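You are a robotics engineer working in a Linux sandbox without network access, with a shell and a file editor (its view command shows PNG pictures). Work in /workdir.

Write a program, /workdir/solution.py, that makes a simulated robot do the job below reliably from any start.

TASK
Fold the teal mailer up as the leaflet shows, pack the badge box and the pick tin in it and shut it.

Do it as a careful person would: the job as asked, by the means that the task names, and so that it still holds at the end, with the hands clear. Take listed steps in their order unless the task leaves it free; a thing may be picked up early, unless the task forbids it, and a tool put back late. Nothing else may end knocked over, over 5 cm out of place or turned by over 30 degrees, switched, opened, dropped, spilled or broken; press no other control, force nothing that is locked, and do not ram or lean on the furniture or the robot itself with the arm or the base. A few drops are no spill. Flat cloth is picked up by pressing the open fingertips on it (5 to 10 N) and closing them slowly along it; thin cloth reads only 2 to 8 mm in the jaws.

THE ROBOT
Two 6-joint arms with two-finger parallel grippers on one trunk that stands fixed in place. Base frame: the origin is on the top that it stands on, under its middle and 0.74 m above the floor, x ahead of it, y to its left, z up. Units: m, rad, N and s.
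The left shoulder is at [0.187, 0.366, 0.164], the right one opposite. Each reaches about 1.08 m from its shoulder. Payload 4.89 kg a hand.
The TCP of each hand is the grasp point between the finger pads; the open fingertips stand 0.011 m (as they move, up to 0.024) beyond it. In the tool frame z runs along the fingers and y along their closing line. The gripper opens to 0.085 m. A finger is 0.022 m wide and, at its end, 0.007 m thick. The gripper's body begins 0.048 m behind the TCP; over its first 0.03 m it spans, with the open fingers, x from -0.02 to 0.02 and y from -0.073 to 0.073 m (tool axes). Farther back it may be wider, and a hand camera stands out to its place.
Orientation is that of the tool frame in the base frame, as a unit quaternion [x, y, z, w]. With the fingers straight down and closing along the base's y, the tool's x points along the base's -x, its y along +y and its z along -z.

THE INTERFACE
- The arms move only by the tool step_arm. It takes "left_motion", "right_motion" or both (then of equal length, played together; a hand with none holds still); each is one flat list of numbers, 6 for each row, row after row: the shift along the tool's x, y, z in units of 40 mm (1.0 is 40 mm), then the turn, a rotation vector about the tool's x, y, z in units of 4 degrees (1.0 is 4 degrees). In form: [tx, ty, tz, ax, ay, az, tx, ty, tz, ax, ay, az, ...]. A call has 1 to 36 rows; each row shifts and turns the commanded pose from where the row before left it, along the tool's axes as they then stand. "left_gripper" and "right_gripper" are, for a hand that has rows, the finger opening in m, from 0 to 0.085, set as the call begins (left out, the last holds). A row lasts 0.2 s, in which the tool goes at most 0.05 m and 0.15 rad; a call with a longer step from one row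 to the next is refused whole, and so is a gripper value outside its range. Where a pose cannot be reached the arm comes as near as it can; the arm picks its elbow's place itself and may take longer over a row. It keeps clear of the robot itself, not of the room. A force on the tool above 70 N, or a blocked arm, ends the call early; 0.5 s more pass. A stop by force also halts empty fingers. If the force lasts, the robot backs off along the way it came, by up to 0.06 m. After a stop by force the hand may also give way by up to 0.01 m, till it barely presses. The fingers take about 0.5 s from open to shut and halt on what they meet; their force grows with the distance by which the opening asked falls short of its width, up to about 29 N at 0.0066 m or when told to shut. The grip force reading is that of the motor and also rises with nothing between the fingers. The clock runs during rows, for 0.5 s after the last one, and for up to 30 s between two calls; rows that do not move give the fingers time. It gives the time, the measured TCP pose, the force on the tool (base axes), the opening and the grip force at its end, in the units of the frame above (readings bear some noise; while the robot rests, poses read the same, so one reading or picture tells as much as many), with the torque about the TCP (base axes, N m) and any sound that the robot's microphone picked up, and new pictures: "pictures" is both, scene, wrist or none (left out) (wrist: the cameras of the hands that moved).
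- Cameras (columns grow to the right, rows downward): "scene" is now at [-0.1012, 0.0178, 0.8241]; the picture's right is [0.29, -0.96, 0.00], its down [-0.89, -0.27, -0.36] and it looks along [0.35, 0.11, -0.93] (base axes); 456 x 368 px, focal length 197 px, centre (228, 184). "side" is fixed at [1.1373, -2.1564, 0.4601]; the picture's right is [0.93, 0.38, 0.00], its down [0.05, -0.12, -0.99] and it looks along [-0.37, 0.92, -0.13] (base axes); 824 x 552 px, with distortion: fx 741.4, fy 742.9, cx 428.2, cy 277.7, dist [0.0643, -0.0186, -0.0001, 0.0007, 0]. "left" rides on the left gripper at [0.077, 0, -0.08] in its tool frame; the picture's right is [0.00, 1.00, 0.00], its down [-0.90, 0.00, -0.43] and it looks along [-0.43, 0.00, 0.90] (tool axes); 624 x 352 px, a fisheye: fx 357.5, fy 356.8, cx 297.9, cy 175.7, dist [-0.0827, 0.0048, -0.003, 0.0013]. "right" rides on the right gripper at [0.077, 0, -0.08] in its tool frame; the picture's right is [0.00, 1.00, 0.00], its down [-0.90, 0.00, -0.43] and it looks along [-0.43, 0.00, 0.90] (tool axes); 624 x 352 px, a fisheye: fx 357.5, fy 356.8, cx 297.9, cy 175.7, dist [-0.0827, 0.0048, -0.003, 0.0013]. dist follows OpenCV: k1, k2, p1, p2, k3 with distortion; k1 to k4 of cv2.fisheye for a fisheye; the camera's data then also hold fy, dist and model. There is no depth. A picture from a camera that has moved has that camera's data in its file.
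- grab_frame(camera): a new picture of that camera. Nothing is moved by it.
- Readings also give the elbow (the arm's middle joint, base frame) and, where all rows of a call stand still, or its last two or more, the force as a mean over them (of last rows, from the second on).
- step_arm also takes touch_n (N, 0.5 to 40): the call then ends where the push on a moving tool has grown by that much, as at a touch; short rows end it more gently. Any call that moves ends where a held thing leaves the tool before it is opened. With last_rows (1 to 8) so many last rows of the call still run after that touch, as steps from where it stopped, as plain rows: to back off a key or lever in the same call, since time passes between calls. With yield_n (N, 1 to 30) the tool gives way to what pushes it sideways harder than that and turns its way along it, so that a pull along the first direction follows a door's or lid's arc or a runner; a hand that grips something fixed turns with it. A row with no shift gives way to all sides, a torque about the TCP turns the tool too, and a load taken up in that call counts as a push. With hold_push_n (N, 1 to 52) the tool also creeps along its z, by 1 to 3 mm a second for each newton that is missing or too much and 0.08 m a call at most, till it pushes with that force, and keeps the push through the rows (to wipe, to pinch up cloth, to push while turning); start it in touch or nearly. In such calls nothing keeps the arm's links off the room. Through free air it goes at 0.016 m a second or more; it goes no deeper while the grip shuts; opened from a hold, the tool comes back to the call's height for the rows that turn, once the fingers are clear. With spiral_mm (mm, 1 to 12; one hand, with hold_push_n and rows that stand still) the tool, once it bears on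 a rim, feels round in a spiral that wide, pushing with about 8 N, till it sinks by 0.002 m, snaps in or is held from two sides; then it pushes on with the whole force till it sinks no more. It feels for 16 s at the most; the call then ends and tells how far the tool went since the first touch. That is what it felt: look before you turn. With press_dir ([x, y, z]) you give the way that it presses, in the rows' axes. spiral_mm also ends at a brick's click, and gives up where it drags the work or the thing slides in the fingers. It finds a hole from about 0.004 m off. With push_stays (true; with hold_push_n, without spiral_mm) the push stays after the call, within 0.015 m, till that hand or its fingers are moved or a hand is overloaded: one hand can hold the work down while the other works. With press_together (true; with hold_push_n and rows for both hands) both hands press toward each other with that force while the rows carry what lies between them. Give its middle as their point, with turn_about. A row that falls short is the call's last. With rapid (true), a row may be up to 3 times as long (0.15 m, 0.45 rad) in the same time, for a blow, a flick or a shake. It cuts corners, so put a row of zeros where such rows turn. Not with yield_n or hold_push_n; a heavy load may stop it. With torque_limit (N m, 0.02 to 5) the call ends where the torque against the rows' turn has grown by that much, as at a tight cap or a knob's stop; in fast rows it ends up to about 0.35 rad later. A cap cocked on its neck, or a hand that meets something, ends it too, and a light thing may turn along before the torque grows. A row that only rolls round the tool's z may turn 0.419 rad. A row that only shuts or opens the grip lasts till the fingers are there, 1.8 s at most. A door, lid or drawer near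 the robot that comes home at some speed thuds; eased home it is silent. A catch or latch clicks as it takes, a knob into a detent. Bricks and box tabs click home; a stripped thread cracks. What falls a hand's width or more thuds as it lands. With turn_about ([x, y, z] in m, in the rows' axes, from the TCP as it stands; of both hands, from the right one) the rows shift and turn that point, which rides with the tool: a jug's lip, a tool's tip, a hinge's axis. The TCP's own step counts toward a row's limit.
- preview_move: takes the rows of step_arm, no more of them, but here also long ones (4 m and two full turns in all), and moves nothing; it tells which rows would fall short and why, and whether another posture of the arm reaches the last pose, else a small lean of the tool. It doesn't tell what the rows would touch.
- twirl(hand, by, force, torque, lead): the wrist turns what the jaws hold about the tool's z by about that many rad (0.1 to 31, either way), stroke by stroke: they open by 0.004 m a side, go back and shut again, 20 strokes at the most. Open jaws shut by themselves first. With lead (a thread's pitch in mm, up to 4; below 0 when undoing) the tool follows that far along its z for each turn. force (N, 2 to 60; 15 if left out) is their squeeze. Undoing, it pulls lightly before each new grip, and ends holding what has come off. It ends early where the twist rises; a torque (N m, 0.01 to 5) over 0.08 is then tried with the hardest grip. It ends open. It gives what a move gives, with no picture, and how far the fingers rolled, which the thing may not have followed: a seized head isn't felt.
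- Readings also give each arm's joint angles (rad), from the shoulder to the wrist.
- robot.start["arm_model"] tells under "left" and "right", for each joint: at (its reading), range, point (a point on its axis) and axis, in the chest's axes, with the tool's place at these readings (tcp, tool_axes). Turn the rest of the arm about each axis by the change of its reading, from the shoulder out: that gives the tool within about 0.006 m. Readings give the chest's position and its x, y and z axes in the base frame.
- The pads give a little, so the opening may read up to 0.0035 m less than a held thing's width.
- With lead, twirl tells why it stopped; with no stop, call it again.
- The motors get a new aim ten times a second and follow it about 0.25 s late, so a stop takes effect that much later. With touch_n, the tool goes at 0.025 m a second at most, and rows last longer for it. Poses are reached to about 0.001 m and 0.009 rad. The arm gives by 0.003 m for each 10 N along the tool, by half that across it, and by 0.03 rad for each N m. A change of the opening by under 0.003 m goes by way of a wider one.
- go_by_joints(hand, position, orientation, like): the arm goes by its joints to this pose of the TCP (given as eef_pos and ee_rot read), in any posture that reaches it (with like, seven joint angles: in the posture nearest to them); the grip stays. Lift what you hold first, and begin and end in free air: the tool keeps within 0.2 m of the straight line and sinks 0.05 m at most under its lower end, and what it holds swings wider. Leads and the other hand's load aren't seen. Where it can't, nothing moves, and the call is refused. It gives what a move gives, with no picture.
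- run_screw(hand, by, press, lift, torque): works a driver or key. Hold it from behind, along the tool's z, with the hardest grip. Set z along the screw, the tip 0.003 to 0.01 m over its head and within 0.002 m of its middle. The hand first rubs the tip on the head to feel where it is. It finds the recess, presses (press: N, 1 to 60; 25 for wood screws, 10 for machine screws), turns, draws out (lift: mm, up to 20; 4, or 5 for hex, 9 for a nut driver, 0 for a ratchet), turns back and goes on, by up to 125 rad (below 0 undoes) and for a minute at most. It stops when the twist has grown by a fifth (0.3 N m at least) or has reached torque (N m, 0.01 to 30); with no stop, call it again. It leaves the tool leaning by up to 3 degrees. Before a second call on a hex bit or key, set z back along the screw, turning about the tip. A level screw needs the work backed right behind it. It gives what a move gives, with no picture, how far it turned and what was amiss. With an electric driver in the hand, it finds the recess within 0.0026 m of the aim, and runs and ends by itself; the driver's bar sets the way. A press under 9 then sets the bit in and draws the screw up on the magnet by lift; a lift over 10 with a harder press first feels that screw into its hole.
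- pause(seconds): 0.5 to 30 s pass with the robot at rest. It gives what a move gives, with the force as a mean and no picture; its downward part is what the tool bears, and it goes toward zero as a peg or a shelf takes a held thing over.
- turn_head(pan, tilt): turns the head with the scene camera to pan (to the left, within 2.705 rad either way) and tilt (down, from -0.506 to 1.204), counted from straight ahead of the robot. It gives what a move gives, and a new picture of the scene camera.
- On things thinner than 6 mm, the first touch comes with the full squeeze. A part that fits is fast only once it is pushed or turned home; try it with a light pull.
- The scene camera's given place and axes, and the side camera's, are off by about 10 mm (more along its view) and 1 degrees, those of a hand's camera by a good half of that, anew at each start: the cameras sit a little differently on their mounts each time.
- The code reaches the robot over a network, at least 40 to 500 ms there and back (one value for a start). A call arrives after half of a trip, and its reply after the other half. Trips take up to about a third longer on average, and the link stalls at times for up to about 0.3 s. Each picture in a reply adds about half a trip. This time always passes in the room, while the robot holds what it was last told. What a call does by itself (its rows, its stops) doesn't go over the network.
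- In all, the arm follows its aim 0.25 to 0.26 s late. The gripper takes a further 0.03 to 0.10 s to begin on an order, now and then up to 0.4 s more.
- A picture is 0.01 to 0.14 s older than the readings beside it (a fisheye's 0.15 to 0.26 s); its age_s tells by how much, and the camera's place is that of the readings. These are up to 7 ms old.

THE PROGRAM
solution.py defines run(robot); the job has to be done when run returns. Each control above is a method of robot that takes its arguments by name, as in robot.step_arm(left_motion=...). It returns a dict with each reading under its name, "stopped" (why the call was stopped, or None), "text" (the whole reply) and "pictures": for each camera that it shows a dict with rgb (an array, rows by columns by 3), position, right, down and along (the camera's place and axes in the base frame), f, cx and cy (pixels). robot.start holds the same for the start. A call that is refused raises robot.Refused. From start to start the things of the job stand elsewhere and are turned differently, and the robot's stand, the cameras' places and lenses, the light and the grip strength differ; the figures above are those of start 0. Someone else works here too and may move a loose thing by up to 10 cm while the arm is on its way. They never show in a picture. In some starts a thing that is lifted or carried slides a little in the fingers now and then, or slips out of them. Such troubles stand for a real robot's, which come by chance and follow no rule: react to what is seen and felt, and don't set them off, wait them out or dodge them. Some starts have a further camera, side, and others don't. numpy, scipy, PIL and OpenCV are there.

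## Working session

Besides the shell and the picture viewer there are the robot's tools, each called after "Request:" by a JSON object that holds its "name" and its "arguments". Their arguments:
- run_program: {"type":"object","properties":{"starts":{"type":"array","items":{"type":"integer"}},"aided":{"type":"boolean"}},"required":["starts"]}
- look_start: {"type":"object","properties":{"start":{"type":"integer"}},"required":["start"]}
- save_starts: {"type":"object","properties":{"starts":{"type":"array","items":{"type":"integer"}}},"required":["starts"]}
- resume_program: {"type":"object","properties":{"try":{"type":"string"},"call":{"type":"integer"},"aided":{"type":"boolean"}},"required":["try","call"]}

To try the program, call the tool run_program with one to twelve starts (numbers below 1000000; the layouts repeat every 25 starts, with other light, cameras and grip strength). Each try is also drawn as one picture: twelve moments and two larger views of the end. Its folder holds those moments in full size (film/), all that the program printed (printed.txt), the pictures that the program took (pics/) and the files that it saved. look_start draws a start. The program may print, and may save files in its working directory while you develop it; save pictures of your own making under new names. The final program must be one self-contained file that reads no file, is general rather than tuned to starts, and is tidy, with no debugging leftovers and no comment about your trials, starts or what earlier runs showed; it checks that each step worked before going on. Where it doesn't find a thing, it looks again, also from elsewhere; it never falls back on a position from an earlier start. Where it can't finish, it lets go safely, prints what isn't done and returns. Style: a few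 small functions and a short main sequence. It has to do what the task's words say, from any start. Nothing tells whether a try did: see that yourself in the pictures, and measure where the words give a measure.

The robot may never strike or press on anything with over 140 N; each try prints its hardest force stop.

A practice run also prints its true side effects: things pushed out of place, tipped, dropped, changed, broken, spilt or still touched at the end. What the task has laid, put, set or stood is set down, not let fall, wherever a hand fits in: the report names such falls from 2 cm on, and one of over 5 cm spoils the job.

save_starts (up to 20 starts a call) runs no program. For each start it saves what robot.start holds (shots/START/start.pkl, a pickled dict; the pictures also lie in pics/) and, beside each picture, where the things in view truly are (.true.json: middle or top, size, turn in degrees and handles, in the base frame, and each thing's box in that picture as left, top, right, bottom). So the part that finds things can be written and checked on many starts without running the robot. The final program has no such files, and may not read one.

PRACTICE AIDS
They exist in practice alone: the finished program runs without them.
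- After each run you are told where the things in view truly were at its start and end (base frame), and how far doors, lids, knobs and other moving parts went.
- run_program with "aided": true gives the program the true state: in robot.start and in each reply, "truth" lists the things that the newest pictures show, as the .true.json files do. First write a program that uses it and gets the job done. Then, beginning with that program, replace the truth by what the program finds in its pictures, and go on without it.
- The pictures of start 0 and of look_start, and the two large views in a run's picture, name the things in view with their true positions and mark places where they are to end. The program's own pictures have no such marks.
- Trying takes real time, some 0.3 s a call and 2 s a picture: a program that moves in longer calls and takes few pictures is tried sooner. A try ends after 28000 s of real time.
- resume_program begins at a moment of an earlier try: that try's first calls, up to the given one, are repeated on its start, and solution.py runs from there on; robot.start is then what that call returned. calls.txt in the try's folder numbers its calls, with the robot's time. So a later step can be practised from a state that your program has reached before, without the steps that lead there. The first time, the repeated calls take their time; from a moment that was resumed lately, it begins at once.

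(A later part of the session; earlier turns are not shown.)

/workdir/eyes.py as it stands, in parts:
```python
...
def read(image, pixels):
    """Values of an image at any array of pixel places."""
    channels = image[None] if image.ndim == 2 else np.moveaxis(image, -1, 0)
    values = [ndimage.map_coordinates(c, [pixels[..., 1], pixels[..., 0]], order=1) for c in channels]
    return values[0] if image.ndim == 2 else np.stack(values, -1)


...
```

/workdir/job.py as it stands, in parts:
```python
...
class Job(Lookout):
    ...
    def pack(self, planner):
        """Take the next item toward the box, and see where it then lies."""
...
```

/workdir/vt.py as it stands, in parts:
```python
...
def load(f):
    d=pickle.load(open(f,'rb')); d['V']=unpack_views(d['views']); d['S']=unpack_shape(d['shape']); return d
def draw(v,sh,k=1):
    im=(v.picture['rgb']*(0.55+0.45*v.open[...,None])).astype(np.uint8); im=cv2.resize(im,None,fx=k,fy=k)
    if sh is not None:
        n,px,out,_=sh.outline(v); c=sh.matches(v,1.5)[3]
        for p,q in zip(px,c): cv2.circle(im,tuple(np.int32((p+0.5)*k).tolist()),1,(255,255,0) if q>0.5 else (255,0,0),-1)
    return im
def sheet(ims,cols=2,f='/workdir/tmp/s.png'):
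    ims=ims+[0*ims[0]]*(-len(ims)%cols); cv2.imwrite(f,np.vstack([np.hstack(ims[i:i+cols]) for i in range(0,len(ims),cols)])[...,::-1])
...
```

```bash
cd /workdir; cat eyes.py table.py model.py dev.py
```

```text
CAMERA, GAZE = np.array([0.077, 0, -0.08]), unit([-0.32, 0, 0.95])


def viewpoint(target, azimuth, lean, distance):
    """The pose in which a hand's camera sees a point from a side, clear of the fingers."""
    side = heading(X, azimuth, Y)
    R = attitude(side, lean * side)
    return target - R @ (distance * GAZE + CAMERA), R


class View:
    """A hand camera's picture. fix corrects the camera's place (mm) and axes (degrees); links hide parts of it."""

    def __init__(self, picture, fix, links, radii):
        self.picture, self.fix = picture, fix
        self.rgb = cv2.GaussianBlur(picture["rgb"].astype(np.float32), (0, 0), 0.7)
        red, green, blue = cv2.split(self.rgb)
        self.greener = green - red
        self.teal = np.clip((green - red - np.maximum(0, blue - green)) / (green + 10), -0.2, 0.7)
        hidden, (eye, axes) = np.zeros(red.shape, np.uint8), self.camera()
        for (a, b), radius in zip(links, radii):
            line = np.linspace(a, b, int(np.linalg.norm(b - a) / radius * 3) + 2)
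            for pixel, way in zip(self.project(line), line - eye):
                if way @ axes[:, 2] > max(radius, 0.4 * np.linalg.norm(way)):
                    size = picture["f"] * (radius + 0.004) / np.linalg.norm(way)
                    cv2.circle(hidden, np.int32(pixel).tolist(), int(1.1 * size) + 2, 1, -1)
        self.open = np.float32(1 - hidden)

    def camera(self):
        axes = np.column_stack([self.picture[key] for key in ("right", "down", "along")])
        return self.picture["position"] + axes @ self.fix[:3] / 1000, axes @ turned(self.fix[3:], 1)

    def project(self, points):
        lens, (eye, axes) = self.picture, self.camera()
        q = (points - eye) @ axes
        off = np.hypot(q[..., :1], q[..., 1:2]) + 1e-12
        angle = np.minimum(np.arctan2(off, q[..., 2:]), 1.25)
        scale = angle * np.polyval([*lens["dist"][3::-1], 1], angle ** 2) / off
        return q[..., :2] * scale * [lens["f"], lens["fy"]] + [lens["cx"], lens["cy"]]

    def sees(self, pixels):
        return read(self.open, pixels) > 0.99


def read(image, pixels):
    """Values of an image at any array of pixel places."""
    channels = image[None] if image.ndim == 2 else np.moveaxis(image, -1, 0)
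    values = [ndimage.map_coordinates(c, [pixels[..., 1], pixels[..., 0]], order=1) for c in channels]
    return values[0] if image.ndim == 2 else np.stack(values, -1)


def chart():
    """A map of the flat blank with each panel's number, in half millimetres, and points along the panels' edges."""
    numbers, edges = np.full((1200, 1200), -1, np.int16), []
    for number, (*_, outline) in enumerate(PANELS.values()):
        corners = np.array(outline, np.float32)
        cv2.fillPoly(numbers, [np.int32(corners[:, ::-1] * 32 + 9600)], number, shift=4)
        for a, b in zip(corners, np.roll(corners, -1, 0)):
            count = int(np.linalg.norm(b - a) / 7 + 0.5)
            out = np.sign(cv2.contourArea(corners, True)) * unit([b[1] - a[1], a[0] - b[0]])
            edges += [(number, *(a + (b - a) * (i + 0.5) / count), *out) for i in range(count)]
    edges = np.array(edges)
    beyond = np.int32((edges[:, 1:3] + 0.9 * edges[:, 3:]) * 2 + 600.5)
    return numbers, np.int32(edges[:, 0]), edges[:, 1:3], edges[:, 3:], numbers[tuple(beyond.T)] < 0


NUMBERS, EDGE_PANEL, EDGE_POINT, EDGE_OUT, EDGE_CUT = chart()


class Shape:
    """The mailer as it lies and is folded, for comparing with pictures."""

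    def __init__(self, frame, angles):
        self.frame, self.angles = frame, angles
        R, t = (np.array(v) for v in zip(*placed(angles).values()))
        self.R, self.t = frame.R @ R, frame.point(t)

    def faces(self, eye):
        """The origins of those faces of the panels that are turned to the eye."""
        return self.t + 0.0015 * self.R[:, :, 2] * np.sign(dot(eye - self.t, self.R[:, :, 2]))[:, None]

    def edges(self, eye):
        return self.faces(eye)[EDGE_PANEL] + np.einsum("nij,nj->ni", self.R[EDGE_PANEL, :, :2], EDGE_POINT) / 1000

    def depths(self, eye, points):
        """How far from the eye the ray to each point meets each panel."""
        start = np.einsum("pi,pij->pj", eye - self.faces(eye), self.R)[:, None]
        rays = unit(points - eye) @ self.R
        far = -start[..., 2] / (rays[..., 2] + 1e-12)
        cell = np.int32(np.clip((start + far[..., None] * rays)[..., :2] * 2000 + 600.5, 0, 1199))
        return np.where((NUMBERS[cell[..., 0], cell[..., 1]] == np.arange(len(PANELS))[:, None]) & (far > 0), far, 9)

    def outline(self, view):
        """The edge points at which teal should end in a view: their numbers, pixels and outward directions,
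        and for a bare cut edge in front of more card, how many pixels further out teal should be back."""
        eye, R = view.camera()[0], self.R[EDGE_PANEL, :, :2]
        points, out = self.edges(eye), np.einsum("nij,nj->ni", R, EDGE_OUT)
        ray, far = unit(points - eye), np.linalg.norm(points - eye, axis=1)
        side = unit(np.cross(ray, np.einsum("nij,nj->ni", R, EDGE_OUT[:, ::-1] * [-1, 1])))
        pixel = far / view.picture["f"]
        side *= (pixel * np.sign(dot(side, out)))[:, None]
        within, beyond = self.depths(eye, points - 2.5 * side), self.depths(eye, points + 2 * side).min(0)
        cut, pixels = -0.003 * dot(ray, out) / pixel, view.project(points)
        cut_shows = EDGE_CUT & (cut > 1.5) & (beyond > far)
        shown = np.flatnonzero((within.argmin(0) == EDGE_PANEL) & (within.min(0) < 9)
                               & ((beyond == 9) | cut_shows) & view.sees(pixels))
        resumes = np.where(beyond < 9, cut + 2.5, -1.5)
        return shown, pixels[shown], unit(view.project(points + side) - pixels + 1e-9)[shown], resumes[shown]

    def matches(self, view, reach):
        """For each outline point, how many pixels further out teal really ends, and how clearly (0 to 1)."""
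        shown, pixels, out, resumes = self.outline(view)
        steps = np.arange(-reach - 1.5, reach + 1.6, 0.5)
        line = pixels[:, None] + steps[:, None] * out[:, None]
        teal, greener = read(view.teal, line), read(view.greener, line)
        drop = np.maximum(teal[:, :-6] - teal[:, 6:], 0) * (teal[:, :-6] > 0.2) * view.sees(line[:, 6:])
        drop *= read(view.teal, line[:, 3:-3] + (resumes[:, None] * out)[:, None]) > 0.2
        best = (drop * (1 - 0.5 * (steps[3:-3] / reach) ** 2)).argmax(1)
        weight = np.maximum(greener[:, :-6] - greener[:, 6:], 1e-3) ** 3 * (abs(np.arange(drop.shape[1]) - best[:, None]) <= 4)
        offset = weight @ steps[3:-3] / weight.sum(1)
        clear = np.clip((drop[np.arange(len(best)), best] - 0.12) / 0.18, 0, 1)
        return shown, pixels + offset[:, None] * out, out, clear

    def agreement(self, views, reach=1.5):
        """For each outline point in the views, whether teal ends there."""
        return np.concatenate([self.matches(view, reach)[3] for view in views])

    def score(self, views):
        return (self.agreement(views) - 0.5).sum()

    def shows_in(self, views, share, reach=1.5):
        agreement = self.agreement(views, reach)
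        return len(agreement) > 30 and agreement.mean() > share

    def stays_in(self, views):
        """Whether the views show the mailer where this shape has it."""
        new = self.refined(views, unsure(self.angles))
        corners = [(x, y, 0) for x in (-83, 83) for y in (-52, 52)]
        return new.shows_in(views, 0.45, 5) and np.abs(new.frame.point(corners) - self.frame.point(corners)).max() < 0.0055

    def refined(self, views, creases=(), fix=np.zeros(0), reaches=(12, 8, 5, 3, 3, 2)):
        """The nearest shape whose edges lie on those in the views; a camera's fix is adjusted in place."""
        def shape(x):
            fix[:] = x[3 + len(creases):]
            return Shape(Frame(x[0] / 1000, x[1] / 1000, x[2]), self.angles | dict(zip(creases, x[3:].tolist())))

        def misses(x):
            new = shape(x)
            return np.concatenate([dot(view.project(new.edges(view.camera()[0])[shown]) - goal, out)
                                   for view, (shown, goal, out, _) in zip(views, found)])

        x = np.r_[self.frame.origin[:2] * 1000, self.frame.yaw, [self.angles.get(name, 0) for name in creases], fix]
        prior = np.r_[x[:len(x) - len(fix)], 0 * fix]
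        firm = np.r_[[30] * 3, [4] * len(creases), np.resize([3] * 3 + [0.3] * 3, len(fix))] ** -2.0
        for reach in reaches:
            found = [shape(x).matches(view, reach) for view in views]
            clear, miss, step = np.concatenate([f[3] for f in found]), misses(x), 0 * x
            slope = np.column_stack([misses(x + d) - miss for d in np.eye(len(x)) * 0.02]) / 0.02
            for spread in np.linspace(reach / 2, max(reach / 4, 0.7), 5):
                weighted = slope.T * clear / (1 + ((miss + slope @ step) / spread) ** 2) ** 2
                step = -np.linalg.solve(weighted @ slope + np.diag(firm), weighted @ miss + firm * (x - prior))
            x = x + step
        return shape(x)

    def scanned(self, views, crease, values):
        shapes = (Shape(self.frame, self.angles | {crease: a}) for a in values)
        return max(shapes, key=lambda new: new.score(views) - 0.03 * abs(new.angles[crease] - self.angles[crease]))

    def evidence(self, views, panel):
        """How many points on a panel's edges the views bear out."""
        found = [self.matches(view, 1.5) for view in views]
        return sum(clear[EDGE_PANEL[shown] == list(PANELS).index(panel)].sum() for shown, _, _, clear in found)

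    def sought(self, views, shifts, turns):
        """The shape moved to where it covers most teal, among so many shifts (m) and turns (degrees)."""
        points, best = surface(self.angles)[::2], (-np.inf, None)
        middle = self.frame.point(points.mean(0) * [1, 1, 0])
        shifts = np.array(list(itertools.product(shifts, shifts, [0])))
        images = [cv2.GaussianBlur((np.float32(view.teal > 0.25) - 0.5) * view.open, (0, 0), 3) for view in views]
        for yaw in self.frame.yaw + turns:
            spun = Frame(0, 0, yaw).point(points)
            origins = middle - spun.mean(0) * [1, 1, 0] + shifts
            cover = sum(read(image, view.project(spun + origins[:, None])).sum(1) for view, image in zip(views, images))
            if cover.max() > best[0]:
                best = cover.max(), Frame(*origins[cover.argmax(), :2], yaw)
        return Shape(best[1], self.angles)

    def fitted(self, views, changed):
        """The shape that the views show, given one near it and the creases that may stand anywhere."""
        walls, fits = [name for name in ("front", "back") if name in unsure(self.angles) and name not in changed], []
        for shape in (self, self.refined(views)):
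            for crease in (*walls, *changed):
                most = 184 - round(shape.angles["back"]) if crease == "lid" else 130
                shape = shape.scanned(views, crease, range(-11, most, 3))
            fits.append(shape.refined(views, unsure(shape.angles, changed), reaches=(8, 5, 3, 3, 2)))
        return max(fits, key=lambda new: new.score(views))
CELL, CORNER = 0.01, np.array([-0.4, -1.0, 0])
GRID = CORNER + CELL * np.moveaxis(np.mgrid[:140, :200, :1], 0, -1)[:, :, 0]
WOOD = (0.18, 0.31)
ITEMS = {"badge box": (92, 50, 17), "pick tin": (75, 46, 16)}


def tint(rgb):
    """Colour without brightness: how much redder than green, and greener than blue."""
    return -np.diff(np.log(rgb + 8), axis=-1)


def cells(points):
    index = np.int32(np.clip((points - CORNER) / CELL + 0.5, 0, np.array([*GRID.shape[:2], 1]) - 1))
    return index[..., 0], index[..., 1]


def votes(views, images, points):
    """For each point, the sum of what the views show there."""
    return sum(read(image, view.project(points)) for view, image in zip(views, images))


def table_masks(views):
    """For the views of one camera, where they show bare wood, and where paper (1) or something else (-1)."""
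    tints = [tint(view.rgb) for view in views]
    stand = GRID[(abs(GRID - [0.1, 0, 0]) < [0.13, 0.5, 1]).all(-1)]
    near = np.vstack([read(t, view.project(stand)) for view, t in zip(views, tints)])
    wood, bare, paper = np.median(np.vstack([WOOD, near[(abs(near - WOOD) < 0.12).all(-1)]]), 0), [], []
    for view, off in zip(views, tints - wood):
        bare.append(view.open * (abs(off) < [0.08, 0.12]).all(-1))
        pale = ((off < [-0.04, -0.13]) & (off > [-0.3, -0.45])).all(-1) & (view.rgb[..., 1] > 40)
        pale = cv2.morphologyEx(np.uint8(pale), cv2.MORPH_OPEN, np.ones((5, 5)))
        pale = cv2.morphologyEx(pale, cv2.MORPH_CLOSE, np.ones((35, 35)))
        drawn = cv2.blur(np.float32(pale & (view.teal > 0.04)) * view.open, (71, 71)) > 0.04
        worth = np.select([bare[-1] > 0, drawn & (view.rgb[..., 1] > 40), pale > 0], [-1, 1, 0.1], -0.7)
        paper.append(cv2.GaussianBlur(view.open * worth, (0, 0), 2))
    return bare, paper


def tent(along, across):
    """Points on the leaflet, which stands like a tent (mm)."""
    x, y = np.mgrid[-210:210:along * 1j, -1:1:across * 1j].reshape(2, -1)
    return np.column_stack([x, np.interp(y, (-1, 0, 1), (-88, 40, 96)), 265 * (1 - abs(y))])


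def leaflet_in(views, paper, centres):
    """Where the leaflet covers most paper in the views, given places where it may stand; or None."""
    small, points = [image[::4, ::4] for image in paper], tent(7, 7)

    def cover(place):
        outlines = [cv2.convexHull(np.int32(view.project(Frame(*place).point(points)) * 4)) for view in views]
        return sum(image[cv2.fillConvexPoly(np.zeros(image.shape, np.uint8), outline, 1, shift=4) > 0].sum()
                   for image, outline in zip(small, outlines))

    def climbed(place):
        for size in (1, 1, 1, 1, 0.5, 0.5, 0.5, 0.25, 0.25, 0.12):
            for step in np.diag([0.02, 0.02, 8]) * size:
                place = max((place, place + step, place - step), key=cover)
        return place

    if not len(centres):
        return None
    fits = lambda yaw: votes(views, paper, Frame(0, 0, yaw).point(points * 0.93) + centres[:, None]).sum(1)
    starts = sorted((np.r_[centres[fits(yaw).argmax(), :2], yaw] for yaw in range(0, 360, 15)), key=cover)
    best = max(map(climbed, starts[-4:]), key=cover)
    return Frame(*best) if cover(best) > 400 else None


class Table:
    """The table top as both hands' views show it: its extent, the leaflet, and what else covers it."""

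    def __init__(self, left, right):
        views, (bare, paper) = left + right, (a + b for a, b in zip(table_masks(left), table_masks(right)))
        wood = ndimage.binary_opening(votes(views, bare, GRID) > 0.5, iterations=2)
        card = votes(views, [view.open * (view.teal > 0.2) for view in views], GRID) > 0.1
        labels, _ = ndimage.label(ndimage.binary_closing(wood | card, iterations=2))
        corners = cv2.findNonZero(np.uint8(wood & (labels == np.bincount(labels[wood]).argmax())))
        top = cv2.fillConvexPoly(np.zeros(wood.shape, np.uint8), cv2.convexHull(corners), 1) > 0
< truncated lines 274-278 >
... GRID) > 0.9
        self.covered = ndimage.binary_opening((self.inset > 0.025) & seen & ~wood & ~card, iterations=2)
        teal = ndimage.uniform_filter(top * votes(views, [view.open * (view.teal > 0.25) for view in views], GRID), 25)
        self.tealest = GRID[np.unravel_index(teal.argmax(), teal.shape)]

    def forget(self, places):
        """Count the table as bare around some places."""
        for place in places:
            self.covered &= np.linalg.norm(GRID - place.origin, axis=-1) > 0.08

    def clutter(self, items):
        """Points on everything but the mailer, given where the items now lie."""
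        points = [self.tall, GRID[::2, ::2][self.covered[::2, ::2]] + 0.03 * UP]
        for name, frame in items.items():
            length, width, height = ITEMS[name]
            points.append(frame.point(np.mgrid[-0.5:0.5:5j, -0.5:0.5:3j, 1:2].reshape(3, -1).T * [length, width, height]))
        return np.vstack(points)


def item_in(view, name, table, centre, radius, floor=0):
    """Where an item lies, within a radius of a point, on something so many mm high; None unless it shows whole."""
    length, width, height = ITEMS[name]
    step, count = radius / 150, 150
    offsets = np.moveaxis(np.mgrid[-count:count + 1, -count:count + 1, :1], 0, -1)[:, :, 0]
    points = centre * [1, 1, 0] + offsets * step + UP * (floor + 0.7 * height) / 1000
    pixels = view.project(points)
    red, yellow = np.moveaxis(tint(read(view.rgb, pixels)), -1, 0)
    colour = (yellow > 0.65) & (red < 0.4) if name == "badge box" else (red > 0.62) & (yellow > -0.12)
    colour = ndimage.binary_closing(colour & (table.inset[cells(points)] > 0), iterations=int(0.005 / step) + 1)
    labels, _ = ndimage.label(colour)
    for number in 1 + np.flatnonzero(np.bincount(labels.ravel())[1:] * step ** 2 > 0.4e-6 * length * width):
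        (row, column), size, angle = cv2.minAreaRect(np.float32(np.argwhere(labels == number)))
        extra = np.sort(size)[::-1] * step * 1000 - [length, width]
        if (extra > -8).all() and (extra < 22).all() and view.sees(pixels[ndimage.binary_dilation(labels == number)]).all():
            return Frame(*centre[:2] + (np.array([row, column]) - count) * step, angle + 90 * (size[0] < size[1]))
    return None
def mirrored(half):
    return half + [(-x, y) for x, y in reversed(half)]


def arc(x, y, radius, first, last):
    return [(x + radius * np.cos(a), y + radius * np.sin(a)) for a in np.radians(np.linspace(first, last, 5))]


def blank():
    """The flat mailer in mm. For each panel: its parent, a point of its crease, its direction, its outline."""
    panels = {
        "base": (None, None, None, mirrored([(83, -52.5), (83, 52.5)])),
        "front": ("base", (0, -52.5), (0, -1), mirrored(arc(0, -111, 11, 90, 0) + [(80.5, -111), (80.5, -52.5)])),
        "back": ("base", (0, 52.5), (0, 1), mirrored([(80.5, 52.5), (80.5, 111.5)])),
        "lid": ("back", (0, 111.5), (0, 1), mirrored([(72.5, 111.5), (72.5, 213.5)])),
        "tuck": ("lid", (0, 213.5), (0, 1), mirrored([(67.5, 213.5)] + arc(47.5, 246, 20, 0, 90))),
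    }
    ear = [(79.5, 55.5), (124, 55.5), (128, 59.5), (128, 92.5), (103, 107), (79.5, 108.5)]
    tab = [(206.5, 17.5), (209.5, 19), (209.5, 36), (206.5, 37.5), (206.5, 46.5)]
    sides = {
        "front ear": ("front", 79.5, [(x, -y) for x, y in ear]),
        "back ear": ("back", 79.5, ear),
        "wing": ("lid", 72.4, [(72.4, 114), (84.4, 116.5), (99.4, 126.5), (112.4, 141.5), (122, 157.5),
                               (122, 189.5), (72.4, 205.5)]),
        "outer": ("base", 83, [(83, -53.5), (142.5, -53.5), (142.5, 53.5), (83, 53.5)]),
        "top": ("outer", 142.5, [(142.5, -53.5), (149, -53.5), (149, 53.5), (142.5, 53.5)]),
        "inner": ("top", 149, [(149, -50)] + [(x, -y) for x, y in tab[::-1]] + tab + [(149, 50)]),
    }
    for side, mark in ((1, "+"), (-1, "-")):
        for name, (parent, x, outline) in sides.items():
            parent += mark if parent in sides else ""
            panels[name + mark] = (parent, (side * x, 0), (side, 0), [(side * a, b) for a, b in outline])
    return panels


PANELS = blank()
CREASES = [name for name in PANELS if name != "base"]


def turned(axis, degrees):
    return cv2.Rodrigues(np.multiply(axis, np.radians(degrees)))[0]


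def placed(angles):
    """For each panel, the rotation and shift that take its flat mid-plane to its folded place (mm)."""
    out = {"base": (np.eye(3), 1.5 * UP)}
    for name in CREASES:
        parent, point, (dx, dy), _ = PANELS[name]
        R, t = out[parent]
        fold, point = turned((dy, -dx, 0), angles.get(name, 0.0)), np.array([*point, 0.0])
        out[name] = R @ fold, t + R @ (point - fold @ point)
    return out


class Frame:
    """Where something lies on the table; its own points are in mm."""

    def __init__(self, x, y, yaw):
        self.origin, self.yaw = np.array([x, y, 0.0]), yaw
        self.R = turned(UP, yaw)

    def point(self, p):
        return self.origin + np.asarray(p, float) @ self.R.T / 1000

    def local(self, p):
        return (p - self.origin) @ self.R * 1000


def surface(angles, names=PANELS):
    """Points spread over panels of the folded mailer (mm)."""
    points, places = [], placed(angles)
    for name in names:
        R, t = places[name]
        outline = np.array(PANELS[name][3], np.float32)
        low, high = outline.min(0), outline.max(0)
        grid = itertools.product(*(np.linspace(a, b, int((b - a) / 22) + 2) for a, b in zip(low, high)))
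        flat = [p for p in grid if cv2.pointPolygonTest(outline, p, True) > -4]
        points.append(np.array(flat) @ R[:, :2].T + t)
    return np.vstack(points)
exec(open('/workdir/lab.py').read())
import os,re,glob,traceback
TN={'front wall':'front','back wall':'back','lid':'lid','tuck flap':'tuck'}
for _w,_m in(('left','-'),('right','+')):
    for _a,_b in(('front ear','front ear'),('back ear','back ear'),('outer wall','outer'),('wall top','top'),('inner wall','inner'),('lid wing','wing')): TN[f'{_w} {_a}']=_b+_m
SH={n:{'front':'F','back':'B','front ear':'eF','back ear':'eB','outer':'o','top':'t','inner':'i','wing':'w'}.get(n.rstrip('+-'),n.rstrip('+-'))+n[len(n.rstrip('+-')):] for n in CREASES}
def angles(T):
    A={TN[t['name'][12:]]:t['now'] for t in T if 'moves' in t and t['name'][12:] in TN}; l=thing(T,'teal mailer lid'); f='back' not in A and l and fit_truth(T)
    if f: p=f.local(np.array(l['pivot'])); A['back']=float(np.degrees(np.arctan2(p[2]-1.5,p[1]-52.5)))
    return A
def thing(T,n): return next((t for t in T if t['name']==n),None)
def fit_truth(T):
    A=[];B=[];ys=[]; PIV={'front':(0,-52.5),'back':(0,52.5),'outer-':(-83,0),'outer+':(83,0)}
    for t in {t['name']:t for t in T}.values():
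        n=TN.get(t['name'][12:]) if 'moves' in t else None
        if t['name']=='teal mailer': A.append((0,0));B.append(t['centre'][:2]); ys.append((t['yaw'],0.7))
        elif n in PIV: A.append(PIV[n]);B.append(t['pivot'][:2])
        if n in('outer+','outer-'): ys.append((np.degrees(np.arctan2(t['axis'][1],t['axis'][0]))+(90 if n=='outer+' else -90),1.5))
    if not ys: return None
    A=np.array(A)/1000;B=np.array(B); a=A-A.mean(0); q=B-B.mean(0)
    if len(A)>2: ys.append((np.degrees(np.arctan2((a[:,0]*q[:,1]-a[:,1]*q[:,0]).sum(),(a*q).sum())),1.))
    yaw=np.degrees(np.angle(sum(w*np.exp(1j*np.radians(y)) for y,w in ys)))
    return Frame(*(B.mean(0)-turned(UP,yaw)[:2,:2]@A.mean(0)),yaw)
def ang(A): return ' '.join(f'{SH[k]}={A[k]:.0f}' for k in CREASES if abs(A.get(k,0))>2.5 and A[k]!=90)+''.join(f' L{mark(s)}' for s in(1,-1) if A.get('top'+mark(s))==90)
def errs(sh,T,tol=3):
    f=fit_truth(T); A=angles(T)
    if f is None: return ''
    return 'err'+fv(np.r_[f.local(sh.frame.origin)[:2],(sh.frame.yaw-f.yaw+180)%360-180],1)+''.join(f' {SH[k]}{sh.angles[k]:.0f}/{v:.0f}' for k,v in A.items() if abs(v-sh.angles[k])>(tol if k in loose(sh.angles) else 12))
def pack_shape(s): return s and (xyy(s.frame),dict(s.angles))
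def unpack_shape(p): return p and Shape(Frame(*p[0]),dict(p[1]))
def unpack_views(L): return [View(dict(v['pic'],rgb=cv2.imdecode(v['png'],1)),v['fix'],v['links'],v['radii']) for v in L]
_View=View
class View(_View):
    def __init__(s,picture,fix,links,radii): _View.__init__(s,picture,fix,links,radii); s.args=links,radii
class Spy:
    def __init__(s,r,n=0): s.r=r; s.n=n; s.truth=[]; s.log=open('log.txt','a',buffering=1); s.start=r.start; s.Refused=r.Refused; s.t=0
    def __getattr__(s,name):
        f=getattr(s.r,name)
        def g(**k):
            s.n+=1; r=f(**k); s.truth=r.get('truth') or []; s.t=r.get('time_s',s.t)
            m=re.search('heard:.*',r['text'])
            if m: print('   ',m.group(0)[:80],file=s.log); re.search('thud|crack',m.group(0)) and print('SOUND',m.group(0)[:60])
            if r.get('stopped') and 'as was asked' not in r['stopped']: print('    stopped:',r['stopped'][:150],file=s.log)
            return r
        return g
class D(Job):
    TRUTH=False; STOP=None; k=0; prev={}; line=''
    def say(s,*a): print(*a,file=s.robot.log)
    def note(s,*a): s.line+=' '+' '.join(map(str,a)); s.say(*a)
    def flush(s): print(s.line.strip(),flush=True); s.line=''
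    def view(s,hand):
        v=Job.view(s,hand); v.truth=s.robot.truth; v.hand=hand; s.recent.append(v); return v
    def dump(s,tag,views=None,**k):
        views=s.recent if views is None else views; s.k+=1
        pickle.dump(dict(views=[dict(pic={a:b for a,b in v.picture.items() if a!='rgb'},png=cv2.imencode('.png',v.picture['rgb'])[1],fix=v.fix.copy(),links=v.args[0],radii=v.args[1],hand=v.hand) for v in views],truth=sum((v.truth for v in views),[]),shape=pack_shape(s.shape),**k),open(f'v{s.robot.n:04d}_{s.k:02d}{tag}.pkl','wb')); s.recent=[]
    def survey(s):
        try: Job.survey(s)
        finally:
            T=sum((v.truth for v in s.recent),[]); n=len(s.recent); s.dump('survey')
            if s.table: s.note('survey',n,ff(s.shape.frame),errs(s.shape,T),'leaflet',s.table.leaflet and ff(s.table.leaflet),*[k[:5]+ff(f) for k,f in s.items.items()],'pan',*[fv(np.degrees(a.range[0])) for a in s.arms.values()])
    def calibrate(s):
        try: Job.calibrate(s)
        finally:
            V=s.recent[-8:]; s.note('| cal',len(s.recent),errs(s.shape,sum((v.truth for v in V),[])),fv([100*s.shape.agreement([v]).mean() for v in V])); s.say(fv(s.fix,2)); s.dump('calib'); s.flush()
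    def measure(s,views,guesses,changed):
        t=time.process_time(); ok=Job.measure(s,views,guesses,changed); T=sum((v.truth for v in views),[])
        s.note('->' if ok else 'NOFIT',f'{100*s.shape.agreement(views).mean():.0f}%',fv([s.shape.evidence(views,c) for c in changed]),errs(s.shape,T)); s.say(f'  fit {time.process_time()-t:.1f}s true',ang(angles(T)))
        s.dump('look',views[-2:],earlier=len(views)-2,guesses=[pack_shape(g) for g in guesses],changed=list(changed))
        if s.TRUTH and fit_truth(T):
            A=s.shape.angles|{k:float(v)+1e-3 for k,v in angles(T).items()}
            for d in(1,-1):
                if s.tabs[d]>=2 and A['outer'+mark(d)]>80: A|=square(d)
            s.shape=Shape(fit_truth(T),A); return True
        return ok
    def steady(s,views):
        ok=Job.steady(s,views); T=sum((v.truth for v in views),[]); s.dump('hover',views,ok=ok)
        if not ok: s.note('MOVED?',errs(s.shape,T))
        return ok or s.TRUTH
    def perform(s,move):
        c=move.cast(s.arms,s.shape.frame,s.table.clutter(s.items)); s.plan=c[2] or []
        s.note(c[1] and c[1][0]+f'{c[0]*1000:.0f}'); s.say('  plan',c[2] and move.plans.index(c[2]),move.holds and c[3] and (fv(c[3][0]),fv(c[3][1][:,0],1),fv(-c[3][1][:2,2],2))); Job.perform(s,move)
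    def play(s,h,st,frame):
        try: Job.play(s,h,st,frame)
        finally:
            r=s.last; T=s.robot.truth; A=angles(T); ch={k:v for k,v in A.items() if abs(v-s.prev.get(k,0))>1.9}; s.prev=s.prev|ch; p,R=s.pose(h); m=thing(T,'teal mailer')
            mv=np.r_[s.shape.frame.local(np.array(m['centre']))[:2],(m['yaw']-s.shape.frame.yaw+180)%360-180,m['tilt']] if m else np.zeros(4)
            s.say(' ',s.robot.n,s.plan.index(st) if st in s.plan else '-',h[0]+'!'*bool(r.get('stopped')),fv(frame.local(p+R[:,2]*reach(r[h+'_finger_gap']))),f"g{r[h+'_finger_gap']*1000:.0f}",'F'+fv(frame.R.T@s.force(h)),' '.join(f'{SH[k]}={v:.0f}' for k,v in sorted(ch.items())),'M'+fv(mv) if abs(mv).max()>1.5 else '')
    def recover(s,why):
        s.note(f'[{str(why)[:110]}]')
        import contextlib
        with contextlib.redirect_stdout(None): Job.recover(s,why)
    def carry(s,name,hand,pick,put,goal):
        s.plan=[]; s.note(name[:5],hand[0],ff(s.items[name]),'to','box' if goal is s.shape.frame else ff(goal)); Job.carry(s,name,hand,pick,put,goal)
    def pack(s,planner):
        s.recent=[]; views=s.recent
        try: Job.pack(s,planner)
        finally:
            s.dump('pack',views); s.note('packed',len(s.packed),*[n[:5]+fv(np.r_[s.shape.frame.local(np.array(t['centre'])),(t['yaw']-s.shape.frame.yaw+90)%180-90,t.get('tilt',0)]) for n in ITEMS if (t:=thing(sum((v.truth for v in views[::-1]),[]),n))])
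    def save(s):
        t=dict(s.table.__dict__); t['leaflet']=None
        pickle.dump(dict(table=t,fix=s.fix,shape=pack_shape(s.shape),items={k:xyy(f) for k,f in s.items.items()},range={h:a.range for h,a in s.arms.items()},model=s.model,**{k:getattr(s,k) for k in KEEP}),open(f'state{s.robot.n:04d}.pkl','wb'))
    def load(s,d):
        s.table=Table.__new__(Table); s.table.__dict__.update(d['table']); s.fix[:]=d['fix']; s.shape=unpack_shape(d['shape']); s.items={k:Frame(*v) for k,v in d['items'].items()}
        for h,a in s.arms.items(): a.range=d['range'][h]
        for k in KEEP: k in d and setattr(s,k,d[k])
    def advance(s):
        s.save(); n=s.robot.n; s.say('=== call',n); t=time.process_time(); s.recent=[]; step='?'
        if s.STOP and s.STOP(s): raise SystemExit
        try: step=Job.advance(s); return step
        finally: s.line=f"{n} {SH.get(step,step)}"+s.line+(' '+ff(s.shape.frame) if step=='slide' else ' '+ang({k:s.shape.angles[k] for k in RECIPES[step][1]}) if step in RECIPES else ''); s.say(f'  now {ff(s.shape.frame)} {ang(s.shape.angles)} t={s.robot.t:.0f} cpu={time.process_time()-t:.0f}'); s.flush()
KEEP=('packed','tabs','gap','aim','last','clicks','done','setbacks')
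def dev_run(robot,resume=None,**opts):
    t0=time.time(); d=None; n=0
    if resume: n=resume[1]; d=pickle.load(open(glob.glob(f'/workdir/runs/{resume[0]}/state{n:04d}.pkl')[0],'rb'))
    spy=Spy(robot,n)
    if d: spy.start=d['last']|{'arm_model':d['model']}
    j=D(spy); j.model=spy.start['arm_model']; j.recent=[]; j.__dict__.update(opts)
    if d: j.load(d); j.survey=j.calibrate=lambda:None
    try: j.run()
    except SystemExit: pass
    except Exception: j.flush(); print(traceback.format_exc()[-900:])
    j.line and j.flush(); print('real',round(time.time()-t0),'sim',round(spy.t),'calls',spy.n)
```

```bash
cd /workdir; ls runs | tail -14; for s in 103 309 819 617; do echo == $s; cut -c1-260 runs/082_start$s/printed.txt | grep -v "^$" | tail -22 | head -16; done
```

```text
080_start4
081_start2
082_start1024
082_start103
082_start1106
082_start1213
082_start205
082_start309
082_start410
082_start511
082_start617
082_start718
082_start819
082_start920
== 103
252 eF+ l29 -> 96% (8) err(-0.4 1.4 -0.1) eF+=14
272 slide l82 -> 95% () err(0.3 1.4 0.1) (0.287 0.096 83)
288 eF+ l33 -> 96% (9) err(-0.7 1.7 0.1) eF+80/84 eF+=80
309 eF- r59 -> 96% (7) err(-0.2 2.0 0.1) eF-=81
329 wall+ l16 -> 95% (32 15 0) err(-0.3 1.8 -0.2) t+85/72 eF+81/90 i+67/106 F=82 B=81 eF+=81 eB+=89 o+=90 t+=85 i+=67
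379 wall+ l16 -> 92% (6 16 34) err(-0.0 1.3 -0.1) i+52/65 t+54/46 F=81 B=81 eF+=81 eB+=91 o+=54 t+=54 i+=52
411 wall+ l16 -> 92% (7 16 34) err(0.4 1.3 -0.1) i+52/66 t+55/46 eF-80/83 F=82 B=81 eF+=81 eB+=92 o+=54 t+=55 i+=52
455 wall+ l16 -> 95% (97 2) err(-0.3 1.7 0.0) eF-80/83 F=84 B=86 L+
499 wall- r32 -> 97% (104 0) err(-0.1 1.5 0.0) F=85 B=86 L-
547 pack badge l (0.151 -0.234 27) to box -> 88% () err(-0.1 1.4 -0.3) packed 1 badge(1 -8 12 0 0) pick (290 114 8 -74 0)
580 pack pick  r (0.214 0.394 10) to (0.090 0.230 153) [the pick tin is not where the hand can pick it up] -> 88% () err(-0.3 1.5 -0.3) packed 1 badge(1 -8 12 0 0) pick (291 114 8 -74 0)
677 pack pick  r (0.209 0.397 9) to (0.280 0.290 88) [the pick tin is not where the hand can pick it up] -> 87% () err(-0.1 1.9 -0.3) packed 1 badge(1 -8 12 0 0) pick (291 113 8 -74 0)
772 pack pick  r (0.209 0.397 9) to (0.290 0.310 105) [the pick tin is not where the hand can pick it up] -> 87% () err(-0.2 1.4 -0.3) packed 1 badge(1 -8 12 0 0) pick (291 114 8 -74 0)
870 pack pick  r (0.209 0.397 9) to (0.090 0.210 149) [the pick tin is not where the hand can pick it up] -> 87% () err(-0.3 1.6 -0.2) packed 1 badge(1 -8 12 0 0) pick (291 113 8 -74 0)
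965 pack pick  r (0.209 0.398 9) to (0.260 0.300 50) [the pick tin is not where the hand can pick it up] -> 88% () err(-0.4 1.3 -0.4) packed 1 badge(1 -8 12 0 0) pick (291 115 8 -74 0)
1063 pack pick  r (0.209 0.398 9) to (0.290 0.280 102) [the pick tin is not where the hand can pick it up] -> 87% () err(-0.2 1.6 -0.2) packed 1 badge(1 -8 12 0 0) pick (291 113 8 -74 0)
== 309
178 eB+ l26 -> 89% (19) err(-0.6 -0.7 -0.1) eB+=78
201 eF+ l13 -> 92% (8) err(-0.6 -0.5 -0.2) eF+88/92 eF+=88
224 slide l46 -> 95% () err(-0.9 0.0 -0.2) eF+88/92 (0.229 -0.012 61)
241 eF- r21 -> 95% (4) err(-1.2 -0.3 -0.3) tuck15/11 eF+88/92 -> 95% (12) err(-0.8 -0.3 -0.2) eF-89/83 eF-=89
267 slide l92 -> 95% () err(-0.3 0.7 -0.2) eF-89/83 eF+88/92 (0.221 0.016 123)
285 eB- r24 -> 91% (22) err(-0.1 0.7 -0.0) eF-88/76 eB-=78
306 wall- r16 -> 94% (97 2) err(-0.5 2.0 -0.2) eF+89/92 F=81 B=83 L-
360 slide l73 -> 94% () err(-1.5 1.3 -0.6) eF+87/92 (0.218 0.019 77)
378 wall+ l27 -> 93% (98 0) err(-1.5 0.6 -0.4) F=85 B=85 L+
427 pack badge l (0.201 -0.333 -180) to box -> 86% () err(-1.0 1.1 -0.3) packed 1 badge(1 -8 12 0 0) pick (317 108 8 0 0)
460 pack pick  r (0.171 0.356 79) to (0.180 0.230 21) [the pick tin is not where the hand can pick it up] -> 86% () err(-0.6 1.1 -0.3) packed 1 badge(1 -8 12 0 0) pick (317 108 8 0 0)
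521 pack pick  r (0.180 0.351 78) to (0.240 0.240 109) [the pick tin is not where the hand can pick it up] -> 87% () err(-0.8 1.3 -0.3) packed 1 badge(1 -8 12 0 0) pick (317 108 8 0 0)
586 pack pick  r (0.180 0.350 78) to (0.190 0.220 18) [the pick tin is not where the hand can pick it up] -> 86% () err(-0.9 1.1 -0.3) packed 1 badge(1 -8 12 0 0) pick (317 108 8 0 0)
652 pack pick  r (0.180 0.350 78) to (0.230 0.230 0) [the pick tin is not where the hand can pick it up] -> 86% () err(-0.7 1.4 -0.2) packed 1 badge(1 -8 12 0 0) pick (317 107 8 0 0)
718 pack pick  r (0.180 0.350 78) to (0.240 0.200 14) [the pick tin is not where the hand can pick it up] -> 85% () err(-0.8 1.3 -0.2) packed 1 badge(1 -8 12 0 0) pick (317 107 8 0 0)
785 pack pick  r (0.180 0.351 79) to (0.020 0.220 18) [the pick tin is not where the hand can pick it up] -> 86% () err(-1.0 1.2 -0.3) packed 1 badge(2 -8 12 0 0) pick (317 108 8 0 0)
== 819
183 eB- r35 -> 91% (19) err(1.3 -0.8 -0.2) eB-=79
202 eF+ l18 -> 91% (16) err(0.6 0.3 -0.2) eF+83/86 eF+=83
224 eF- r30 -> 90% (10) err(1.3 -0.1 -0.0) eB-78/82 eF-=90
246 slide l34 -> 95% () err(1.0 0.2 0.3) (0.487 -0.019 83)
264 eB+ l7 -> 92% (15) err(0.7 -0.1 -0.0) eB+=79
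287 wall- r16 -> 93% (91 3) err(0.6 0.8 -0.4) eF+77/81 F=84 B=84 L-
337 slide l47 -> 94% () err(0.6 0.5 -0.4) eF+77/81 (0.431 -0.030 97)
355 wall+ l14 -> 94% (101 0) err(0.5 0.4 -0.3) F=85 B=85 L+
403 pack badge l (0.287 -0.213 129) to box -> 87% () err(0.3 0.4 -0.4) packed 1 badge(2 -7 12 -0 0) pick (461 -241 8 40 0)
434 slide l75 -> 86% () err(0.6 0.3 -0.4) (0.390 -0.010 82)
451 pack pick  r (0.617 0.450 138) to (0.550 0.320 139) [the pick tin is not where the hand can pick it up] -> 85% () err(0.7 0.6 -0.4) packed 1 badge(2 -8 12 -0 0) pick (492 -160 8 55 0)
475 pack pick  r (0.616 0.449 139) to (0.530 0.340 135) [the pick tin is not where the hand can pick it up] -> 86% () err(0.4 0.4 -0.4) packed 1 badge(2 -8 12 -0 0) pick (493 -159 8 55 0)
499 pack pick  r (0.617 0.449 139) to (0.540 0.320 115) [the pick tin is not where the hand can pick it up] -> 86% () err(0.4 0.5 -0.4) packed 1 badge(2 -8 12 -0 0) pick (493 -160 8 55 0)
523 pack pick  r (0.617 0.450 138) to (0.520 0.350 118) [the pick tin is not where the hand can pick it up] -> 85% () err(0.4 0.4 -0.4) packed 1 badge(2 -8 12 -0 0) pick (493 -160 8 55 0)
546 pack pick  r (0.617 0.450 138) to (0.560 0.310 95) [the pick tin is not where the hand can pick it up] -> 85% () err(0.6 0.6 -0.4) packed 1 badge(2 -8 12 -0 0) pick (493 -160 8 55 0)
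570 pack pick  r (0.615 0.449 141) to (0.540 0.300 74) [the pick tin is not where the hand can pick it up] -> 85% () err(0.5 0.4 -0.4) packed 1 badge(2 -8 12 -0 0) pick (493 -160 8 55 0)
== 617
185 eB- r15 -> 94% (23) err(0.5 -0.1 0.3) eB-=78
206 eF+ l27 [the left hand stopped: stopped in row 14 (right hand): the force on the tool passed its limit at 70 N (the rea] -> 96% (7) err(0.3 0.0 -0.0) eF+=32
228 eF+ l25 -> 95% (9) err(-0.1 -0.1 -0.2) eF+80/84 eF+=80
252 eF- r14 -> 95% (5) err(0.4 -0.7 0.0) eF+81/84 eF-81/84 eF-=81
276 slide l103 -> 96% () err(0.6 0.3 0.1) eF-81/84 (0.239 -0.089 65)
294 eB+ l27 -> 95% (22) err(0.7 0.3 -0.0) eB+=79
315 wall+ l15 -> 93% (94 2) err(0.5 0.8 0.2) eF-80/84 F=82 B=83 L+
372 slide l73 -> 93% () err(0.3 0.7 0.1) eF-80/84 (0.232 -0.061 101)
388 wall- r26 -> 94% (99 0) err(0.9 0.9 0.0) F=82 B=85 L-
437 pack badge l (0.198 -0.359 30) to (0.020 -0.150 75) [the badge box is not where the hand can pick it up] -> 94% () err(0.8 1.2 0.1) packed 0 badge(-291 84 9 -68 0) pick (357 55 8 87 0)
507 pack badge l (0.200 -0.361 32) to (0.000 -0.230 53) [the badge box is not where the hand can pick it up] -> 94% () err(0.9 1.1 0.0) packed 0 badge(-292 84 9 -68 0) pick (357 55 8 87 0)
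579 pack badge l (0.200 -0.361 32) to (0.090 -0.150 30) [the badge box is not where the hand can pick it up] -> 93% () err(0.8 1.1 0.0) packed 0 badge(-292 83 9 -68 0) pick (357 55 8 87 0)
651 pack badge l (0.200 -0.361 32) to (0.010 -0.210 169) [the badge box is not where the hand can pick it up] -> 93% () err(1.0 1.0 0.0) packed 0 badge(-292 84 9 -68 0) pick (357 55 8 87 0)
721 pack badge l (0.200 -0.361 32) to (0.010 -0.230 38) [the badge box is not where the hand can pick it up] -> 94% () err(1.0 1.3 0.0) packed 0 badge(-292 84 9 -68 0) pick (357 55 8 87 0)
791 pack badge l (0.200 -0.361 32) to (0.100 -0.150 54) [the badge box is not where the hand can pick it up] -> 93% () err(1.0 1.2 0.0) packed 0 badge(-292 84 9 -68 0) pick (357 55 8 87 0)
862 pack badge l (0.200 -0.361 32) to (0.020 -0.230 54) [the badge box is not where the hand can pick it up] -> 94% () err(1.1 1.1 -0.1) packed 0 badge(-292 83 9 -68 0) pick (357 56 8 87 0)
```

```bash
cd /workdir; export OMP_NUM_THREADS=1 OPENBLAS_NUM_THREADS=1; cat vt.py; cat rp.py; ls runs/082_start103/*pack.pkl runs/082_start819/*pack.pkl runs/082_start617/*pack.pkl runs/082_start309/*pack.pkl runs/082_start1106/*pack.pkl runs/082_start410/*pack.pkl| head -70
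```

```text
exec(open('/workdir/dev.py').read())
def load(f):
    d=pickle.load(open(f,'rb')); d['V']=unpack_views(d['views']); d['S']=unpack_shape(d['shape']); return d
def draw(v,sh,k=1):
    im=(v.picture['rgb']*(0.55+0.45*v.open[...,None])).astype(np.uint8); im=cv2.resize(im,None,fx=k,fy=k)
    if sh is not None:
        n,px,out,_=sh.outline(v); c=sh.matches(v,1.5)[3]
        for p,q in zip(px,c): cv2.circle(im,tuple(np.int32((p+0.5)*k).tolist()),1,(255,255,0) if q>0.5 else (255,0,0),-1)
    return im
def sheet(ims,cols=2,f='/workdir/tmp/s.png'):
    ims=ims+[0*ims[0]]*(-len(ims)%cols); cv2.imwrite(f,np.vstack([np.hstack(ims[i:i+cols]) for i in range(0,len(ims),cols)])[...,::-1])
if __name__=='__main__':
    import sys
    if len(sys.argv)>1:
        D_=[load(g) for f in sys.argv[1:] for g in sorted(glob.glob(f))]
        sheet([draw(v,d['S']) for d in D_ for v in d['V']])
# replay a saved state on the kinematic mock
import sys; _a=sys.argv; sys.argv=sys.argv[:1]
exec(open('/workdir/dev.py').read()); _m=open('/workdir/mock.py').read(); exec(_m[_m.index('class Mock'):_m.index('EDGE=')])
def state(run,n):
    d=pickle.load(open(f'/workdir/runs/{run}/state{n:04d}.pkl','rb')); m=Mock(); m.start=d['last']|{'arm_model':d['model']}; m.r=dict(m.start)
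    j=Job(m); D.load(j,d); return j
def tell(j,h,pose,gap,others=None):
    q=j.arms[h].joints(*pose)[None]; L=capsules(j.arms[h],q,gap)
    print(' ',h,pose[0],np.degrees(q[0]).round(),'free %.0f post %.0f own %.0f'%tuple(1000*v[0] for v in (freedom(j.arms[h],q,L),apart(L[:,2:],LINK_RADII[2:],POST,POST_RADII),apart(L[:,6:],LINK_RADII[6:],L[:,:3],LINK_RADII[:3]))),'things',fv([min(999,1000*clear_of(L[0,i:i+1],LINK_RADII[i:i+1],j.things)) for i in range(2,13)]),'' if others is None else 'other %.0f'%(1000*apart(L[0,2:],LINK_RADII[2:],others,LINK_RADII)))
runs/082_start103/v0580_38pack.pkl
runs/082_start103/v0677_40pack.pkl
runs/082_start103/v0772_42pack.pkl
runs/082_start103/v0870_44pack.pkl
runs/082_start103/v0965_46pack.pkl
runs/082_start103/v1063_48pack.pkl
runs/082_start103/v1161_50pack.pkl
runs/082_start103/v1259_52pack.pkl
runs/082_start103/v1356_54pack.pkl
runs/082_start103/v1455_56pack.pkl
runs/082_start1106/v0412_24pack.pkl
runs/082_start1106/v0506_26pack.pkl
runs/082_start1106/v0604_28pack.pkl
runs/082_start1106/v0698_30pack.pkl
runs/082_start1106/v0795_32pack.pkl
runs/082_start1106/v0893_34pack.pkl
runs/082_start1106/v0989_36pack.pkl
runs/082_start1106/v1083_38pack.pkl
runs/082_start1106/v1179_40pack.pkl
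runs/082_start1106/v1276_42pack.pkl
runs/082_start309/v0460_31pack.pkl
runs/082_start309/v0521_33pack.pkl
runs/082_start309/v0586_35pack.pkl
runs/082_start309/v0652_37pack.pkl
runs/082_start309/v0718_39pack.pkl
runs/082_start309/v0785_41pack.pkl
runs/082_start309/v0850_43pack.pkl
runs/082_start309/v0917_45pack.pkl
runs/082_start309/v0985_47pack.pkl
runs/082_start309/v1049_49pack.pkl
runs/082_start410/v0522_34pack.pkl
runs/082_start410/v0565_35pack.pkl
runs/082_start617/v0507_30pack.pkl
runs/082_start617/v0579_32pack.pkl
runs/082_start617/v0651_34pack.pkl
runs/082_start617/v0721_36pack.pkl
runs/082_start617/v0791_38pack.pkl
runs/082_start617/v0862_40pack.pkl
runs/082_start617/v0934_42pack.pkl
runs/082_start617/v1005_44pack.pkl
runs/082_start617/v1077_46pack.pkl
runs/082_start617/v1149_48pack.pkl
runs/082_start819/v0434_28pack.pkl
runs/082_start819/v0475_32pack.pkl
runs/082_start819/v0499_34pack.pkl
runs/082_start819/v0523_36pack.pkl
runs/082_start819/v0546_38pack.pkl
runs/082_start819/v0570_40pack.pkl
runs/082_start819/v0595_42pack.pkl
runs/082_start819/v0620_44pack.pkl
runs/082_start819/v0645_46pack.pkl
runs/082_start819/v0668_48pack.pkl
```

```bash
cd /workdir; export OMP_NUM_THREADS=1 OPENBLAS_NUM_THREADS=1; cat > tmp/p1.py <<'E'
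import sys; sys.argv=sys.argv[:1]
exec(open('/workdir/vt.py').read().split("if __name__")[0])
ims=[]
for f in ['103/v0772_42','1106/v0604_28','309/v0586_35','617/v0579_32','819/v0499_34','410/v0565_35']:
    d=load(f'runs/082_start{f}pack.pkl'); print(f,len(d['V']),[v['hand'][0] for v in d['views']])
    ims.append(draw(d['V'][0],None))
sheet(ims)
E
python tmp/p1.py
```

```text
103/v0772_42 28 ['r', 'l', 'r', 'l', 'r', 'r', 'l', 'r', 'l', 'r', 'r', 'l', 'r', 'l', 'r', 'r', 'l', 'r', 'l', 'r', 'l', 'r', 'l', 'r', 'l', 'r', 'l', 'r']
1106/v0604_28 28 ['r', 'l', 'r', 'l', 'r', 'r', 'l', 'r', 'l', 'r', 'r', 'l', 'r', 'l', 'r', 'r', 'l', 'r', 'l', 'r', 'l', 'r', 'l', 'r', 'l', 'r', 'l', 'r']
309/v0586_35 18 ['r', 'l', 'r', 'r', 'l', 'r', 'r', 'l', 'r', 'r', 'l', 'r', 'l', 'r', 'l', 'r', 'l', 'r']
617/v0579_32 18 ['l', 'l', 'r', 'l', 'l', 'r', 'l', 'l', 'r', 'l', 'l', 'r', 'l', 'r', 'l', 'r', 'l', 'r']
819/v0499_34 7 ['r', 'l', 'r', 'l', 'r', 'l', 'r']
410/v0565_35 13 ['l', 'l', 'r', 'l', 'r', 'l', 'r', 'l', 'r', 'l', 'r', 'l', 'r']
```

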